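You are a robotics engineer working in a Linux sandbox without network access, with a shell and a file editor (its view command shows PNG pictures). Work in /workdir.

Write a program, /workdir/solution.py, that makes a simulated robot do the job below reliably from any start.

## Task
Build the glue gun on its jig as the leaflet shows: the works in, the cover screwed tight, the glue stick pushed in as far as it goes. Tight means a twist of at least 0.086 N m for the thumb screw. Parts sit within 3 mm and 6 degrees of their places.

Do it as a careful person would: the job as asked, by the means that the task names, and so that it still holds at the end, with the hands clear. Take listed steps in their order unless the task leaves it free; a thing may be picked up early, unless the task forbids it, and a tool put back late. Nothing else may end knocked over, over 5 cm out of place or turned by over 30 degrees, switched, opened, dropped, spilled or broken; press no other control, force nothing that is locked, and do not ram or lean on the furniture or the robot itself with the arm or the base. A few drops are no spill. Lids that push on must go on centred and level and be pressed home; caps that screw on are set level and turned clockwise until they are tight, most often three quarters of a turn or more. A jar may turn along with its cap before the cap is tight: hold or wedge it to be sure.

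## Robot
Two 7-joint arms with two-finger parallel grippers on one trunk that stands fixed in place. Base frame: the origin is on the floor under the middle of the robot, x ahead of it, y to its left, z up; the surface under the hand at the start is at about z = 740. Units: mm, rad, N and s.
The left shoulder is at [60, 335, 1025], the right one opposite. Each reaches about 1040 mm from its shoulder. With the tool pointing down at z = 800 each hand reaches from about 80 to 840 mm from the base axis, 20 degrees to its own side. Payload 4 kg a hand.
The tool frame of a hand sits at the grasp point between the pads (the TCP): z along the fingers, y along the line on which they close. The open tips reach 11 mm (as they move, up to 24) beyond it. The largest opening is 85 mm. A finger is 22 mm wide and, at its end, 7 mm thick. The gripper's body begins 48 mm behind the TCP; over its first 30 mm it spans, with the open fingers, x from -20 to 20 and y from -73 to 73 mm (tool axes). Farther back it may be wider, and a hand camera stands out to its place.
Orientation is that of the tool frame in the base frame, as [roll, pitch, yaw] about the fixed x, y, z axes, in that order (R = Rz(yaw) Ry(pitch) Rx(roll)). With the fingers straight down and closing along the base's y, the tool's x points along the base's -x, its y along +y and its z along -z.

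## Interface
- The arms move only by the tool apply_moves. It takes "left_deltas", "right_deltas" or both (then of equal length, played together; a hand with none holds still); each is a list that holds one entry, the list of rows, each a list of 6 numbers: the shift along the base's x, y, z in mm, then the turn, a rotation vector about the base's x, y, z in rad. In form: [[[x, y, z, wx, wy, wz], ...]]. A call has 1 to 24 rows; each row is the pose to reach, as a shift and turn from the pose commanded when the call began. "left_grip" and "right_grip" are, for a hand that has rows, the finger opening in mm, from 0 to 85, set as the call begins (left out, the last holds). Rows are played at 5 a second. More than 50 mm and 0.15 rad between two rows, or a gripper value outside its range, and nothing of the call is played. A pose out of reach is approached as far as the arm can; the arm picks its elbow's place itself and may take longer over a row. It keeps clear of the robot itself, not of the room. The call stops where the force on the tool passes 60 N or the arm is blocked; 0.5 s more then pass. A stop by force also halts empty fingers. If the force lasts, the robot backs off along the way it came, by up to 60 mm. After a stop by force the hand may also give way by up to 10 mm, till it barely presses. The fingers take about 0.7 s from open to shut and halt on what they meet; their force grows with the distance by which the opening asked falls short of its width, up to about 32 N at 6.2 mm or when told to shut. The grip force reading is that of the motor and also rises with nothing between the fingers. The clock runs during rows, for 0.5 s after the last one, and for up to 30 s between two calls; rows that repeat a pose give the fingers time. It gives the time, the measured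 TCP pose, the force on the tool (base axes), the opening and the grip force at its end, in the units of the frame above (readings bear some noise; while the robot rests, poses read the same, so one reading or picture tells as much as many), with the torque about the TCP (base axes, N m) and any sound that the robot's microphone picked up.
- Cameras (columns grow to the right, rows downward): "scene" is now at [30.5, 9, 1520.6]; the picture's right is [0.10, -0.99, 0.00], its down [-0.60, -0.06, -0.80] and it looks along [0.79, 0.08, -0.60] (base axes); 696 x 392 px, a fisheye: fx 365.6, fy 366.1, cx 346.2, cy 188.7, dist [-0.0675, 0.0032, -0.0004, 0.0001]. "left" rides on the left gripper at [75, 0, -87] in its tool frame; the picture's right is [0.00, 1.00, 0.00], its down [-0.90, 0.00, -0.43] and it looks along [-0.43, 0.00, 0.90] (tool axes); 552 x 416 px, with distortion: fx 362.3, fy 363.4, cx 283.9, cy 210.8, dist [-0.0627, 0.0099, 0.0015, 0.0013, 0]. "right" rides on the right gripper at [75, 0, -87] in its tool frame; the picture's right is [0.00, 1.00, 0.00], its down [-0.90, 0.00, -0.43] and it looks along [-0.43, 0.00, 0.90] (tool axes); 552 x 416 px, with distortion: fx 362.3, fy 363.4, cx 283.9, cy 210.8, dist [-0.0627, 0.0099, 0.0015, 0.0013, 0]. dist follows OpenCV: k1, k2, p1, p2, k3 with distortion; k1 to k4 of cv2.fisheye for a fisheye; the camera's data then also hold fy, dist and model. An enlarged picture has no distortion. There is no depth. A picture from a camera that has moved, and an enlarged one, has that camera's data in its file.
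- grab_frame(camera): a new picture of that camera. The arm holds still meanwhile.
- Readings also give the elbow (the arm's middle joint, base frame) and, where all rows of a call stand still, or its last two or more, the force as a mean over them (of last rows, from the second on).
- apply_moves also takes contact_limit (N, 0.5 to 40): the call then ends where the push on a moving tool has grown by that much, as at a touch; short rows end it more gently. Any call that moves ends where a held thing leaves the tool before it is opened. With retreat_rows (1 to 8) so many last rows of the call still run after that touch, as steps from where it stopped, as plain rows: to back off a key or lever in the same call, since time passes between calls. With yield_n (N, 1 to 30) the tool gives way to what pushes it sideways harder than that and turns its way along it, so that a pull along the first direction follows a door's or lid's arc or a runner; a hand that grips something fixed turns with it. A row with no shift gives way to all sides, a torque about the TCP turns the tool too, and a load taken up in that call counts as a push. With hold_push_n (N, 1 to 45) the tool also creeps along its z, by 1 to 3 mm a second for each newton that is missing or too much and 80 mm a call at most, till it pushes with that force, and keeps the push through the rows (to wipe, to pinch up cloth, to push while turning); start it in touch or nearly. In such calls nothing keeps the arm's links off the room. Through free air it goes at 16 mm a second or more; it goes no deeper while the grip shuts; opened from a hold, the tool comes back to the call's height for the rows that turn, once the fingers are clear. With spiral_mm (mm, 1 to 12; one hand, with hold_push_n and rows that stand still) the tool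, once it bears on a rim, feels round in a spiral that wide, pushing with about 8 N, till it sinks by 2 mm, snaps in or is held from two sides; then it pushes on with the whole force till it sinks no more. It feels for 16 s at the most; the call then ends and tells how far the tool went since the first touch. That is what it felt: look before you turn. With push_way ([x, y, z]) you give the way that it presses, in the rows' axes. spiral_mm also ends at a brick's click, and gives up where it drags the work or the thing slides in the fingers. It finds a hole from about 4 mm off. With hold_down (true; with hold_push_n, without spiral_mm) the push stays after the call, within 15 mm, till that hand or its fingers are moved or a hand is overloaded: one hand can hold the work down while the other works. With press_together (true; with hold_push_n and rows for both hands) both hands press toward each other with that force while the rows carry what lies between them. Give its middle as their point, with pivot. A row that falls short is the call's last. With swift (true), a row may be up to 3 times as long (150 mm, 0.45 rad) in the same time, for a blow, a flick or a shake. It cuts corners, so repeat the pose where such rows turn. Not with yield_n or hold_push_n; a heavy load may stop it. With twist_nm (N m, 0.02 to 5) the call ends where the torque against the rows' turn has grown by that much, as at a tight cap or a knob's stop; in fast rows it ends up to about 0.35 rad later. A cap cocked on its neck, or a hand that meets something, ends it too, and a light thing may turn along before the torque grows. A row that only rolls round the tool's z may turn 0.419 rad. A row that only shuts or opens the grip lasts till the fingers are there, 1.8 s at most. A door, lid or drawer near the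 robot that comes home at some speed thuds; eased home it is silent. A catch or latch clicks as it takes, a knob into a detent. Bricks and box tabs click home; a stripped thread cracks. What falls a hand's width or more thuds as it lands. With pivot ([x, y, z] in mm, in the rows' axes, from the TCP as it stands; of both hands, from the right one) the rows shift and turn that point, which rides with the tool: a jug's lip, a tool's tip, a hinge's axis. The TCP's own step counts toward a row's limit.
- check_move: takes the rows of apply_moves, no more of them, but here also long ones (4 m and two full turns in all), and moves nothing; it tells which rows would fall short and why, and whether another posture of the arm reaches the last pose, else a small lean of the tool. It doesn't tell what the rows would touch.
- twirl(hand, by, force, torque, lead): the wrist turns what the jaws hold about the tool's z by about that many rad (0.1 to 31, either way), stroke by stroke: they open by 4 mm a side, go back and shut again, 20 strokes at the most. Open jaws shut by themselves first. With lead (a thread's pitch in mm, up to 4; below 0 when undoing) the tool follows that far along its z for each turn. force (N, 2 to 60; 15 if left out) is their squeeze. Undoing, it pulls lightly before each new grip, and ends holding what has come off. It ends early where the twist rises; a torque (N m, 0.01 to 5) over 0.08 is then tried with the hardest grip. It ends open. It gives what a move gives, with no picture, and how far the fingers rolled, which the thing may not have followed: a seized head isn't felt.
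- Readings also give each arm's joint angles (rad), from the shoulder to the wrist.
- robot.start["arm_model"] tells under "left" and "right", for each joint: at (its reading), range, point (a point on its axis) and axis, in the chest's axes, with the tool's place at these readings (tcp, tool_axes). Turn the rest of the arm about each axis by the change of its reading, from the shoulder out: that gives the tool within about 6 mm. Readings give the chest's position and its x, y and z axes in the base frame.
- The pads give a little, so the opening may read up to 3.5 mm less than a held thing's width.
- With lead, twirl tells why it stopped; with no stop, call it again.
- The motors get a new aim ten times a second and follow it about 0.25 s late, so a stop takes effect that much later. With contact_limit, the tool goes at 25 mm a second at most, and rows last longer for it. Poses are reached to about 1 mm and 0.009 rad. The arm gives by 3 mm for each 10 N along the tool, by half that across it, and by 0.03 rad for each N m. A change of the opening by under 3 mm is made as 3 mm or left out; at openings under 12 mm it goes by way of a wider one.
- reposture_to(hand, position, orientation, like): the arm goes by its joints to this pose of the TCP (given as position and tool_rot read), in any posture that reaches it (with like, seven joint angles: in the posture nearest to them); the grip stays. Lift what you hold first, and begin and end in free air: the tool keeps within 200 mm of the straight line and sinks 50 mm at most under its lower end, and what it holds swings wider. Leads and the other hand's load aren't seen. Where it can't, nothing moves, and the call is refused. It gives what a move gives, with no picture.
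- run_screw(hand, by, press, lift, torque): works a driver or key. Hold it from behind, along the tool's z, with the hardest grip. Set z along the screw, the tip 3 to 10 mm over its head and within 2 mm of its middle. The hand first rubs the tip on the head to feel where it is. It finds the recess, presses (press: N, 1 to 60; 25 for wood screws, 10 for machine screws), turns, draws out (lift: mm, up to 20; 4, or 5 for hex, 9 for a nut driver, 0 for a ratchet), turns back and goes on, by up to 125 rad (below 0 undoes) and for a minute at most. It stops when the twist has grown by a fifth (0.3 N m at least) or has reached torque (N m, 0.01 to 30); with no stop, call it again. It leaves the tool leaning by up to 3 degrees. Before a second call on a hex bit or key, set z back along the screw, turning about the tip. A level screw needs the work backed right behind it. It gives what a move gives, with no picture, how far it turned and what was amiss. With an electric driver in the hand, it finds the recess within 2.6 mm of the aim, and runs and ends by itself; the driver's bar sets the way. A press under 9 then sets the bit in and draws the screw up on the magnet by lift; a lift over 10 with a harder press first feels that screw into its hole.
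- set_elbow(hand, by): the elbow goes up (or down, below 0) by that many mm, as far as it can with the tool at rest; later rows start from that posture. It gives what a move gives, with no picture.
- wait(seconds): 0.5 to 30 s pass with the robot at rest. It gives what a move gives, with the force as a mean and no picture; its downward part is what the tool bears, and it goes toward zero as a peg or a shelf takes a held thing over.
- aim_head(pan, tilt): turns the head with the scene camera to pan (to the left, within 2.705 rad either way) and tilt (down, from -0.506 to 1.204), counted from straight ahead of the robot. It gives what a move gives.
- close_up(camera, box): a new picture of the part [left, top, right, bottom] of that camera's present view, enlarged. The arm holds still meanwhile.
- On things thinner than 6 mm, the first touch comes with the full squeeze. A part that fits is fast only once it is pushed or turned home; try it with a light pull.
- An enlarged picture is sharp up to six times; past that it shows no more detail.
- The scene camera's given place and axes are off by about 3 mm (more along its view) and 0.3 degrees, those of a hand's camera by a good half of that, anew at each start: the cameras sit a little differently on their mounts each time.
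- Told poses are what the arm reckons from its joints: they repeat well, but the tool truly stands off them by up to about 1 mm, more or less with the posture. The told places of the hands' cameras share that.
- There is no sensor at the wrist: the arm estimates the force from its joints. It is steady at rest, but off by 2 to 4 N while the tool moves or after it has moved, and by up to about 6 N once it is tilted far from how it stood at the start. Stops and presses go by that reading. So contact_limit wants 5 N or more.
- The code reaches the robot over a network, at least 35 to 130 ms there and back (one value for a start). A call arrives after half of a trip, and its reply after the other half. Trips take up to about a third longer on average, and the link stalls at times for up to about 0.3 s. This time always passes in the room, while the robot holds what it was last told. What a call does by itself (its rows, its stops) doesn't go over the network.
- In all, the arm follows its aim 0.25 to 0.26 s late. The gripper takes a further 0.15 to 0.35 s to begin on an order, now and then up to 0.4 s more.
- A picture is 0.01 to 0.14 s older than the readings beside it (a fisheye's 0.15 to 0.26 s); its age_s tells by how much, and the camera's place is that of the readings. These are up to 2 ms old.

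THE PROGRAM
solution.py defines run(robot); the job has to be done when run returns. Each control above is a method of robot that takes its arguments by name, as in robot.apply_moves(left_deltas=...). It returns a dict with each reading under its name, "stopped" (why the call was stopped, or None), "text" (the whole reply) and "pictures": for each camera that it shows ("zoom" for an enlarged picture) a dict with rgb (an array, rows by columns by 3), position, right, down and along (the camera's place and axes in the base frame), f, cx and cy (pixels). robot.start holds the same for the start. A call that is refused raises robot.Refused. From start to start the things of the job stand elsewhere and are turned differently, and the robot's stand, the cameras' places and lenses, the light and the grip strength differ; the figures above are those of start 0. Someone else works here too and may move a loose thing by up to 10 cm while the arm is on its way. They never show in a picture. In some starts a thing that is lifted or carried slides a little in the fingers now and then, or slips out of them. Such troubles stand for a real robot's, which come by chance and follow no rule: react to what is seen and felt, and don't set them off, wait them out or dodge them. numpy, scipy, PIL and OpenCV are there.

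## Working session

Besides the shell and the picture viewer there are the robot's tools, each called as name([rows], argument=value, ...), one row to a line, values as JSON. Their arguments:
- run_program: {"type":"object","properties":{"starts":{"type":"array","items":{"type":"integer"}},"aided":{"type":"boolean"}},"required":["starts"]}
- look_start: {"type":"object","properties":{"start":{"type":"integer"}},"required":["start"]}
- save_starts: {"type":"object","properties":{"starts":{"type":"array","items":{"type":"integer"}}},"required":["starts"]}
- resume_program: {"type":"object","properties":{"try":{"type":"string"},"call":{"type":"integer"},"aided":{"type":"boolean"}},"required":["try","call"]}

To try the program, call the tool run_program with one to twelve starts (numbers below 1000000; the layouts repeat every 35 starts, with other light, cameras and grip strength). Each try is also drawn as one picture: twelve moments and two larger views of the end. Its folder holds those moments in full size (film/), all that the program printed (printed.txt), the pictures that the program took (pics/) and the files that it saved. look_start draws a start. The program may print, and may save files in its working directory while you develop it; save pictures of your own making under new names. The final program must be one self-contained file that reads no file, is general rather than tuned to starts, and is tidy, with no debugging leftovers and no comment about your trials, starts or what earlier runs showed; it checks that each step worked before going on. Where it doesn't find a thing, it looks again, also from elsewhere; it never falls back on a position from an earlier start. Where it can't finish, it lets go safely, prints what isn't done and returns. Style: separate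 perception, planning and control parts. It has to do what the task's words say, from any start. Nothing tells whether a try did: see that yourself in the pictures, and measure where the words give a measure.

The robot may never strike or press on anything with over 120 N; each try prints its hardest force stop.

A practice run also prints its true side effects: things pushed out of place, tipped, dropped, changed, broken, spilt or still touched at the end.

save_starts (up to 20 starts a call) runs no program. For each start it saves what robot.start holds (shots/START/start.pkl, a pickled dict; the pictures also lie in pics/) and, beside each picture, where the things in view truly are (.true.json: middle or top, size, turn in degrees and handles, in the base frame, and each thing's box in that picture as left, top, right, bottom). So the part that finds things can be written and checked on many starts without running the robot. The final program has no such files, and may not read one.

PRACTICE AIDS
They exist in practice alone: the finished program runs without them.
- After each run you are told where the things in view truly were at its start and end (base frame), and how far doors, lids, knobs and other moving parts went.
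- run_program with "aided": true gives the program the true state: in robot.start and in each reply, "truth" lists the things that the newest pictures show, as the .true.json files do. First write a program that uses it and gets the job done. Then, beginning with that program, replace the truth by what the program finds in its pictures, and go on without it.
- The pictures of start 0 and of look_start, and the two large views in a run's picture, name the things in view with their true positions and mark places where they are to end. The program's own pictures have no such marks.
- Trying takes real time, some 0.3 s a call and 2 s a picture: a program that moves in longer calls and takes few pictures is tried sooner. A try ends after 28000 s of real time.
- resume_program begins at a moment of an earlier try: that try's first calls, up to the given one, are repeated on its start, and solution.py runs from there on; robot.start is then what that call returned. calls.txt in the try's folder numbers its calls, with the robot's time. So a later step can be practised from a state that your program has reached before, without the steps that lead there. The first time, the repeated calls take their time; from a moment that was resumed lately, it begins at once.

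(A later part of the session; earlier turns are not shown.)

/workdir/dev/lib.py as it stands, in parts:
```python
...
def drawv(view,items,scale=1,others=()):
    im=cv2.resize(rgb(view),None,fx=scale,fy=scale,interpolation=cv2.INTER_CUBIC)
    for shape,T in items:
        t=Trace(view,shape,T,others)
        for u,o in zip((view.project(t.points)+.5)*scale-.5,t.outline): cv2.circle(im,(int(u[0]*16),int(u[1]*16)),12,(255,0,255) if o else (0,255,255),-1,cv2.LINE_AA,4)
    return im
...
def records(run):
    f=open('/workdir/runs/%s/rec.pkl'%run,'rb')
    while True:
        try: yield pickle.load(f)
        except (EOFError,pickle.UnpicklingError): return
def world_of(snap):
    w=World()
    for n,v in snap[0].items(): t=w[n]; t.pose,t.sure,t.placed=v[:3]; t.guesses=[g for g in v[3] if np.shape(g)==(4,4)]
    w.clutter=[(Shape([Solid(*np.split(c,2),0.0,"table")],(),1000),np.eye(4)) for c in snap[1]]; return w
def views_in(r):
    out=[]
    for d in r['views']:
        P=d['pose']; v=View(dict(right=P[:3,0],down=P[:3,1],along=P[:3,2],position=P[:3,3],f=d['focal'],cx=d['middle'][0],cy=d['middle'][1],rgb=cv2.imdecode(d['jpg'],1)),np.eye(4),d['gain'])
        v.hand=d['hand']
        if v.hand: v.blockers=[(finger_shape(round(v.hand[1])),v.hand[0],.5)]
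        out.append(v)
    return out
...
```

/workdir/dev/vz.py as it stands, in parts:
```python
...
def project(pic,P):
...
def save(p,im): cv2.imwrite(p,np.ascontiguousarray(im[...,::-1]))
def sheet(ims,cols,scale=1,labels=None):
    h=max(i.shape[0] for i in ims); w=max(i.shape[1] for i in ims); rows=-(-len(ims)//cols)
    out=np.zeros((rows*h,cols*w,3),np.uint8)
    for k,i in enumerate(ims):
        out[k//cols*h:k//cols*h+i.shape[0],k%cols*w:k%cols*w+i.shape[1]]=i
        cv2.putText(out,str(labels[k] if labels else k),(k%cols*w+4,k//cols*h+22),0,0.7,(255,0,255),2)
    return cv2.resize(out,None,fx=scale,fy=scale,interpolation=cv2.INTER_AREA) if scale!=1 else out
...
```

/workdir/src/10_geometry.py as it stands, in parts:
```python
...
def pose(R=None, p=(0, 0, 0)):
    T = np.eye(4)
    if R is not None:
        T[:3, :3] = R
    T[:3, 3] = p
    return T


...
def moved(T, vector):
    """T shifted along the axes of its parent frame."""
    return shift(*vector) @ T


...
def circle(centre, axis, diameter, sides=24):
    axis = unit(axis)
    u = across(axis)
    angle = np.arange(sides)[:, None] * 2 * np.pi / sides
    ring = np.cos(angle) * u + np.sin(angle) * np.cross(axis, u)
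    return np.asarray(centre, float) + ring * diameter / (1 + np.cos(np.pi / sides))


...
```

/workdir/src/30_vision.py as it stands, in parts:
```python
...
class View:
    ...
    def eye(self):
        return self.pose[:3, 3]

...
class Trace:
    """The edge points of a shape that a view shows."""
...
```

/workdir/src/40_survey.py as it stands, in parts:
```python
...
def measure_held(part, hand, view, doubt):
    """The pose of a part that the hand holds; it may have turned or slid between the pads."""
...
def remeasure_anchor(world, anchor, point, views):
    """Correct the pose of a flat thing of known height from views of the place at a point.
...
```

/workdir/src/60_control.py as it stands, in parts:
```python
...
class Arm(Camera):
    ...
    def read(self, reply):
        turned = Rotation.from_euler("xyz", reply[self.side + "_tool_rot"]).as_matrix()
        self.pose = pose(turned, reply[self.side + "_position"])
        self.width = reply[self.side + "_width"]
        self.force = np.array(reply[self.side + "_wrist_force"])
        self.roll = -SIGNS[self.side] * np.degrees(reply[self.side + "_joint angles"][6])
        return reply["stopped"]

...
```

```bash
cd /workdir && cat > dev/q18.py <<'E'
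exec(open('/workdir/dev/lib.py').read())
cv2.setNumThreads(1); ims=[]; labs=[]
for a in sys.argv[1:]:
    run,c=a.split(':')
    R=[r for r in records(run) if r['what'] in('held','anchor') and r['call']==int(c)]
    r=R[0]; W=world_of(r['world']); x=W[r['name']]; v=views_in(r)[0]; x.pose=measure_held(x,v.hand[0],v,r['doubt']); cov=W.uppermost
    e0=v.eye.copy(); remeasure_anchor(W,cov,R[1]['point'],[v]); print(a,cov.quality,v.eye-e0,x.pose[:3,2])
    im=drawv(v,[(cov.shape,cov.pose)],2,[(x.shape,x.pose,0)])
    t=Trace(v,x.shape,moved(x.pose,v.eye-e0))
    for u in (v.project(t.points)+.5)*2-.5: cv2.circle(im,(int(u[0]*16),int(u[1]*16)),12,(255,0,0),-1,cv2.LINE_AA,4)
    ims.append(im); labs.append(a)
vz.save('/workdir/tmp/a.png',vz.sheet(ims,2,.9,labs))
E
OMP_NUM_THREADS=1 python dev/q18.py 039_start2:368 039_start2:418 039_start1:592 039_start1:570
```

```text
039_start2:368 (np.float64(0.7993970294667736), np.float64(342.1108929370531)) [-0.008  0.135  0.132] [ 0.005 -0.016  1.   ]
039_start2:418 (np.float64(0.6945552865993817), np.float64(129.47840269178525)) [-0.025 -0.054  0.284] [-0.007 -0.011  1.   ]
039_start1:592 (np.float64(0.8537676044401709), np.float64(109.6148090433067)) [-0.018  0.078  1.31 ] [ 0.008 -0.013  1.   ]
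039_start1:570 (np.float64(0.770163670379909), np.float64(107.37071972484028)) [-0.032  0.092  0.75 ] [ 0.016 -0.017  1.   ]
```

View /workdir/tmp/a.png

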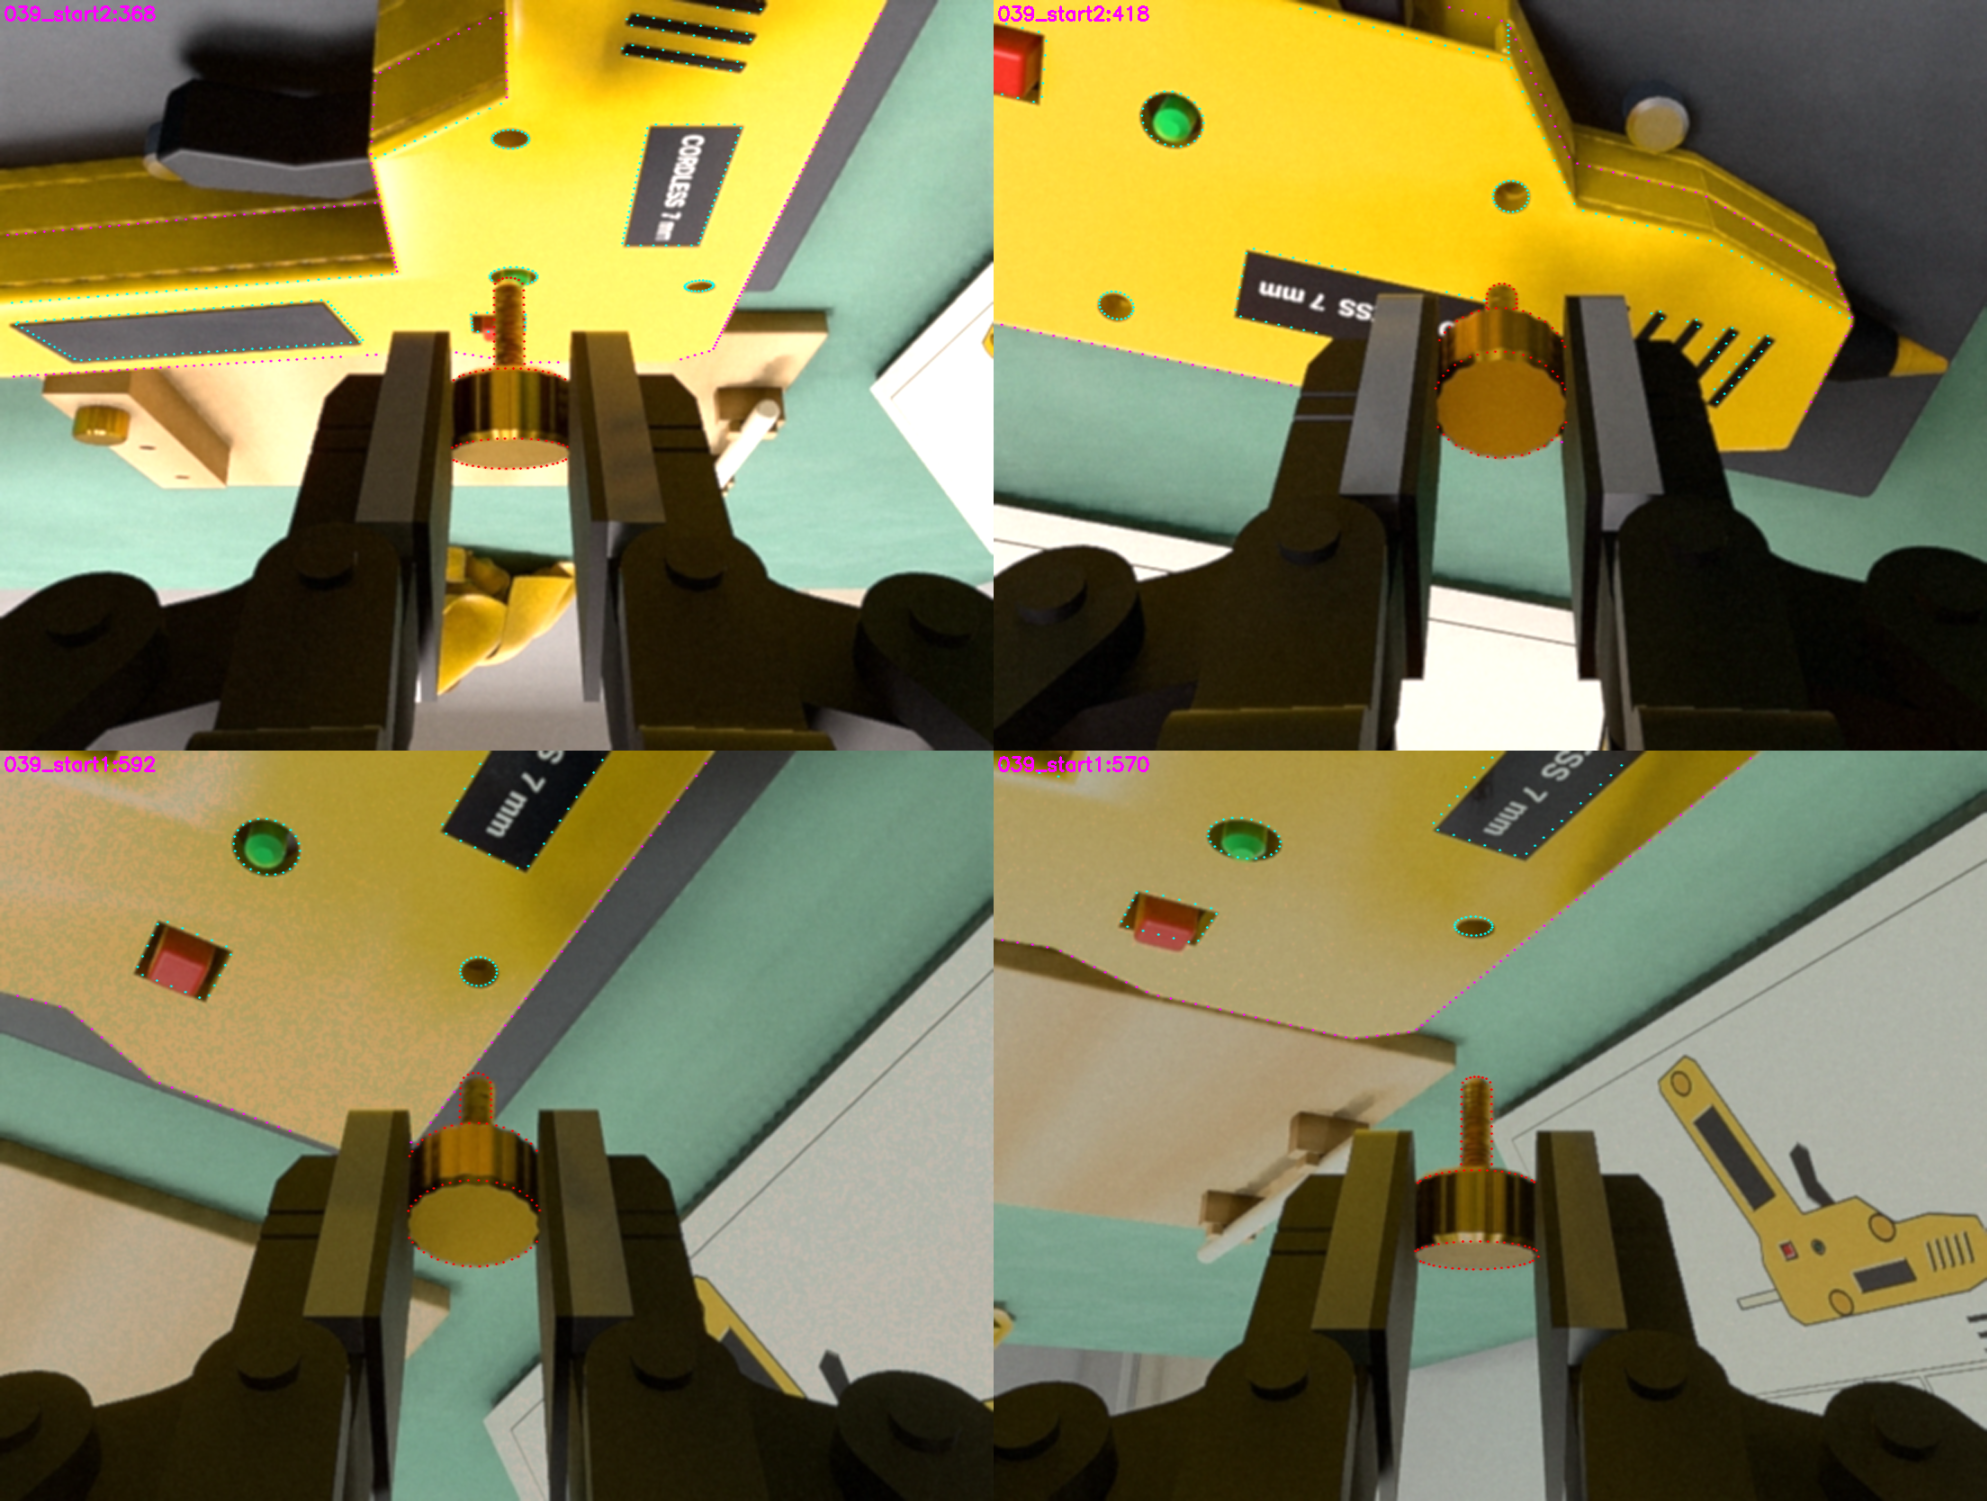

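```bash
cd /workdir/runs && for s in 0 1 2 3 4 5 6 7 8 14 15 19; do echo -n "$s: "; sed '/== the screw 1/,$d' 039_start$s/log.txt | awk '/ plan /{printf " [%s %s/%s", $7,$9,$10} /lower/{printf " %.1f",$4} /LAY/{printf " LAY"} /FAILED/{printf " PF"} /NOTFOUND/{printf " NF"} /swing/{printf " SW"} /press/{printf " PR"} /== the/{printf " |%s", substr($5,1,3)}' | sed 's/final/F/g;s/stage/S/g;s/)//g'; echo; done; for x in 1:156 14:117 15:244 15:396; do s=${x%:*}; c=${x#*:}; grep -B16 "c$c  LAY" 039_start$s/log.txt | grep -v feel | cut -c1-150 | tail -12; echo; done
```

```text
0:  |sur |sle [F 15/14 -0.0 |hea [F 24/24 -0.6 |gui [F 20/19 0.6 |car [F 14/14 4.3 -0.1 |pil [11 3.18/15 0.3 |swi [S 4/4 0.7 [F 54/35 2.6 2.7 2.7 0.1 |tri [F 2/0 0.1 |cha [20 20.47/49 -0.4 [20 3.34/5 0.4 |cel [F 5/10 0.1 PR |cov [F 10/10 LAY NF PR [F 0/0 -0.5
1:  |sur |sle [F 9/9 0.2 |hea [F 9/9 1.4 |gui [S 39/49 -0.5 [F 0/0 5.1 5.2 5.4 5.4 5.4 5.4 5.0 5.0 5.2 LAY -0.4 [F 0/0 5.5 5.5 5.7 -0.1 |car [F 20/20 0.2 |pil [11 3.02/9 0.2 |swi [F 14/15 0.3 |tri [F 2/0 0.4 |cha [20 4.06/10 0.2 |cel [F 14/0 -0.2 PR |cov [F 0/0 -0.7
2:  |sur |sle NF [F 9/10 5.3 0.1 |hea [F 5/5 0.3 |gui [F 14/14 1.0 |car [F 10/10 0.3 |pil [11 2.53/5 0.1 |swi [F 9/9 0.1 |tri [F 2/0 -0.1 |cha [20 3.07/0 -0.1 |cel [F 0/0 -0.2 PR |cov [F 9/9 -1.4
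3:  |sur |sle [F 10/10 5.4 5.6 5.7 6.1 5.6 5.4 0.7 |hea [F 9/9 -0.2 |gui [F 14/15 -0.1 |car [F 10/10 1.3 |pil [11 3.11/9 -0.3 |swi [S 0/0 -0.2 [F 54/35 -0.9 |tri [F 22/20 -0.9 |cha [20 3.25/0 -0.5 |cel [F 5/9 -0.4 PR |cov [F 10/10 -0.9
4:  |sur |sle [F 44/45 -0.1 |hea [F 4/4 -0.4 |gui [F 15/14 -0.0 |car [F 9/9 1.3 |pil [11 2.50/4 -0.4 |swi [F 10/9 0.0 |tri [F 2/0 0.1 |cha [20 21.47/49 PF NF [20 21.22/49 -0.1 [20 3.07/0 0.1 |cel [F 9/0 -0.3 PR PR |cov [F 9/9 -0.7
5:  |sur |sle [S 35/54 0.2 [F 5/5 0.2 |hea [F 2/0 -2.0 |gui [S 40/50 0.5 [F 0/0 PF NF [F 0/0 0.3 |car [F 10/9 5.3 5.2 5.1 4.2 -0.2 |pil [11 2.56/5 1.2 |swi [S 15/15 -0.0 [F 54/35 -0.3 |tri [F 2/0 -0.6 |cha [20 3.07/0 0.3 |cel [F 15/0 LAY NF [F 15/0 -0.6 PR |cov [F 10/10 2.6 -0.9
6:  |sur |sle [F 10/10 -0.1 |hea [F 9/10 -0.4 |gui [F 10/10 -0.4 |car [F 14/15 5.1 4.1 -0.2 |pil [11 3.31/14 0.0 |swi [F 10/9 0.0 |tri [F 2/0 -0.7 |cha [20 3.07/0 0.2 |cel [F 0/0 -1.1 PR |cov [F 9/10 1.8 1.6 0.4
7:  |sur |sle [F 5/5 0.1 |hea [F 15/14 0.3 |gui [F 14/14 4.5 -0.2 |car [F 10/10 -0.0 |pil [11 19.33/39 -0.2 [11 2.56/5 0.3 |swi [F 9/10 0.0 |tri [F 2/0 -0.4 |cha [20 32.59/0 -0.1 [20 21.47/49 -0.1 [20 3.07/0 5.7 5.7 5.7 5.6 0.1 |cel [F 0/0 -1.1 PR |cov PR [F 9/10 -1.3
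8:  |sur |sle [F 54/34 -0.3 |hea [F 35/35 0.3 |gui [S 50/40 0.5 [F 55/34 0.2 |car [F 25/24 -0.1 |pil [11 2.60/10 -0.0 |swi [F 14/14 0.2 |tri [F 29/14 -0.3 |cha [20 3.27/0 0.3 |cel [F 5/5 -0.3 PR |cov [F 9/9 -1.0
14:  |sur |sle [F 55/34 2.8 2.9 2.8 2.3 2.6 2.6 2.3 2.4 2.3 [F 9/10 5.1 5.1 4.2 LAY 3.2 [F 45/44 -0.3 |hea [S 10/10 0.4 [F 14/14 -0.8 |gui [F 15/15 -0.1 |car [F 10/10 -0.1 |pil [11 2.60/10 -0.6 |swi [F 15/15 -0.0 |tri [F 12/10 0.1 |cha [20 3.07/0 -0.5 |cel [F 5/4 -0.3 PR |cov [F 9/10 5.5 2.0 0.7 [F 15/15 5.7 1.7 0.9 [F 15/15 6.2 3.9 1.2 [F 14/15 1.8 1.8 1.7 4.8 1.8 1.4 1.7 1.8 1.7 [F 15/15 5.4 2.0 1.9 5.3 2.0 2.0 4.6 4.9 1.7 [F 10/10 1.9 2.0 1.8 1.9 1.6 1.6 5.1 1.9 1.8 [F 15/15 2.0 1.8 0.4 [F 13/15 5.8 1.7 0.6 [F 13/15 5.7 4.1 1.4 5.3 1.8 0.9
15:  |sur |sle [F 9/9 0.2 |hea [F 4/5 0.0 |gui [F 10/9 0.2 |car [S 25/24 1.2 [S 40/50 -0.5 [F 0/0 0.8 |pil [11 2.83/10 0.6 |swi [F 10/10 0.3 |tri [F 14/0 15.8 15.4 15.2 16.6 16.5 16.5 16.7 16.2 16.4 LAY -2.7 [F 2/0 LAY NF NF NF NF [F 10/5 16.5 9.6 8.5 17.8 17.9 17.9 17.7 17.8 18.0 LAY -1.8 [F 2/0 0.2 |cha [10 18.83/35 LAY NF [20 21.79/55 -0.2 [20 3.07/0 0.3 |cel [F 4/5 0.1 PR |cov PR [F 0/0 -0.9
19:  |sur |sle [S 35/54 0.5 [F 4/4 0.8 |hea [S 15/14 0.1 [F 15/15 PF NF [F 15/15 2.7 0.3 |gui [S 50/40 -0.4 [F 0/0 0.3 |car [F 24/24 0.3 |pil [11 3.70/20 0.2 |swi [F 24/25 1.1 |tri [S 0/0 -0.5 [S 55/35 -0.1 [F 2/4 0.3 |cha [20 24.76/34 PF [20 7.91/25 PF [10 10.29/9 0.6 |cel [F 0/0 0.1 PR |cov [F 9/10 0.1
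 235 c131   lower 5.39 xy [ 0.7  0.4 -0.  -0.1 -0.2] F [-0.5 -0.7  0.7]
 237 c134   held ((0.78 33.33) (0.79 34.64)) [-0.2  0.1 -0.2 -0.  -0.  -0.1] n16
 237 c134   anchor housing (0.52 204.93) [ 0.3 -0.5 -0.1] rise -0.06 
 244 c137   lower 5.40 xy [ 0.6  0.4  0.  -0.1 -0.1] F [0.3 0.1 0.4]
 252 c140   lower 5.40 xy [ 0.2 -0.1  0.1 -0.   0.1] F [-0.4 -0.2  0.8]
 261 c143   lower 5.40 xy [ 0.9  0.8  0.1 -0.   0.2] F [ 0.1 -0.4  0.1]
 263 c146   held ((0.79 35.38) (0.79 35.46)) [ 0.5  0.1  0.2 -0.1  0.  -0. ] n17
 263 c146   anchor housing (0.53 211.01) [-0.1 -0.  -0.1] rise 0.40 
 269 c149   lower 5.03 xy [ 0.7  0.4 -0.  -0.1 -0.1] F [-2.5 -1.2  9.3]
 277 c152   lower 5.03 xy [-0.1 -0.1 -0.2 -0.1 -0. ] F [ 0.4 -0.8  0.9]
 286 c155   lower 5.23 xy [ 0.6  0.1  0.2 -0.1 -0.1] F [ 0.6 -0.4  0.3]
 287 c156  LAY DOWN 18.10

 159 c98   measure sleeve ok (0.50 1.19 True) at [743.3  48.5 766.2] moved [ 1.7 -0.3 -3.2] up (-0.00 0.00 1.00) (n5 n6)
 159 c98   error sleeve ([-0.1  2.4 -0.7] [-0.  -0.  -7.4]) 
 159 c98  plan sleeve (left 18 final 1.86 9 10) 0.1s
 168 c103  pick ((0.71 32.32) (0.80 6.74)) width 18.00 
 169 c105   held ((0.53 11.21) (0.57 13.80)) [-0.4  0.2 -0.1  0.1 -0.  -0.8] n7
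 169 c105   anchor housing (0.76 531.25) [ 0.4 -0.8 -0.2] rise 0.67 
 175 c108   lower 5.08 xy [ 0.5 -0.7 -0.2 -0.4  0.1] F [-2.8  1.6  8.3]
 182 c111   lower 5.08 xy [ 0.4 -0.4 -0.3 -0.2 -0.2] F [-2.6  2.8 10. ]
 191 c114   lower 4.18 xy [ 0.1  0.1 -0.1  0.  -0.1] F [-0.4  0.9 -1.4]
 193 c117   held ((0.53 11.62) (0.79 26.01)) [  2.8   0.1  -5.2   0.7 -16.1   0.2] n8
 193 c117   anchor housing (0.77 537.61) [0.2 0.2 0. ] rise 0.79 
 193 c117  LAY DOWN 18.00

 392 c219   lower 15.25 xy [ 0.   0.4 -0.1  0.2 -0.3] F [ 0.2 -2.4  1.7]
 395 c222   held ((0.29 -1.07) (0.39 8.84)) [-0.6  0.1 -0.1  0.8 -0.5  7.3] n39
 395 c222   anchor housing (0.72 502.66) [0.8 0.7 0.2] rise 0.45 
 401 c225   lower 16.64 xy [ 0.3  0.4 -0.1 -0.   0.2] F [ 0.7 -1.3  1. ]
 409 c228   lower 16.54 xy [-0.1 -0.5 -0.3  0.3 -0. ] F [ 0.2 -3.3  1.3]
 417 c231   lower 16.54 xy [-0.4  0.1  0.   0.1  0. ] F [ 1.1 -1.1  0.6]
 420 c234   held ((0.35 4.93) (0.42 12.32)) [-0.7 -0.  -0.1  0.  -0.1 -0.3] n40
 420 c234   anchor housing (0.71 490.99) [-0.1 -0.3 -0.1] rise 0.11 
 425 c237   lower 16.73 xy [ 0.5 -0.2  0.1  0.1 -0.1] F [0.7 0.5 0.4]
 433 c240   lower 16.23 xy [-1.  -0.8 -0.3  0.4 -0.1] F [-3.  -2.3  1.2]
 442 c243   lower 16.43 xy [-0.9 -0.8 -0.1  0.3 -0.2] F [-1.5 -2.8  2.1]
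 443 c244  LAY DOWN 12.80

 643 c371   lower 8.54 xy [-0.  -0.3 -0.3  0.3 -0. ] F [ 0.1 -1.3  0.2]
 646 c374   held ((0.42 13.87) (0.47 18.42)) [-1.2  0.2 -0.3  0.8 -1.1  8. ] n54
 646 c374   anchor housing (0.72 450.54) [-0.3  0.4  0.3] rise 0.34 
 652 c377   lower 17.75 xy [ 0.7  0.9 -0.1  0.  -0.1] F [ 0.7 -2.6  0.2]
 660 c380   lower 17.85 xy [ 0.1  0.3 -0.1  0.  -0.2] F [ 0.4 -0.2  0.9]
 668 c383   lower 17.85 xy [ 0.7  0.3 -0.1 -0.1  0. ] F [1.3 1.2 0.3]
 671 c386   held ((0.38 7.30) (0.45 14.19)) [-0.1 -0.2 -0.   0.  -0.1  0.5] n55
 671 c386   anchor housing (0.71 478.47) [ 0.1 -0.2 -0.1] rise 0.31 
 676 c389   lower 17.69 xy [-0.4  0.  -0.1 -0.   0.1] F [-0.1 -2.3  2.1]
 684 c392   lower 17.79 xy [ 0.3  0.4 -0.1 -0.  -0.2] F [-1.3  0.2  1.7]
 692 c395   lower 17.99 xy [ 0.3  0.4 -0.   0.   0.2] F [-1.5 -2.2  1. ]
 694 c396  LAY DOWN 13.20
```

```bash
cd /workdir && ls && wc -l src/*.py dev/dbg.py
```

```text
__pycache__
data
dev
old
pics
runs
shots
solution.py
src
start0
tmp
    17 src/00_head.py
   251 src/10_geometry.py
   270 src/20_models.py
   138 src/30_vision.py
   192 src/35_match.py
   374 src/40_survey.py
   380 src/50_planning.py
   148 src/60_control.py
   596 src/70_job.py
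   154 dev/dbg.py
  2520 total
```

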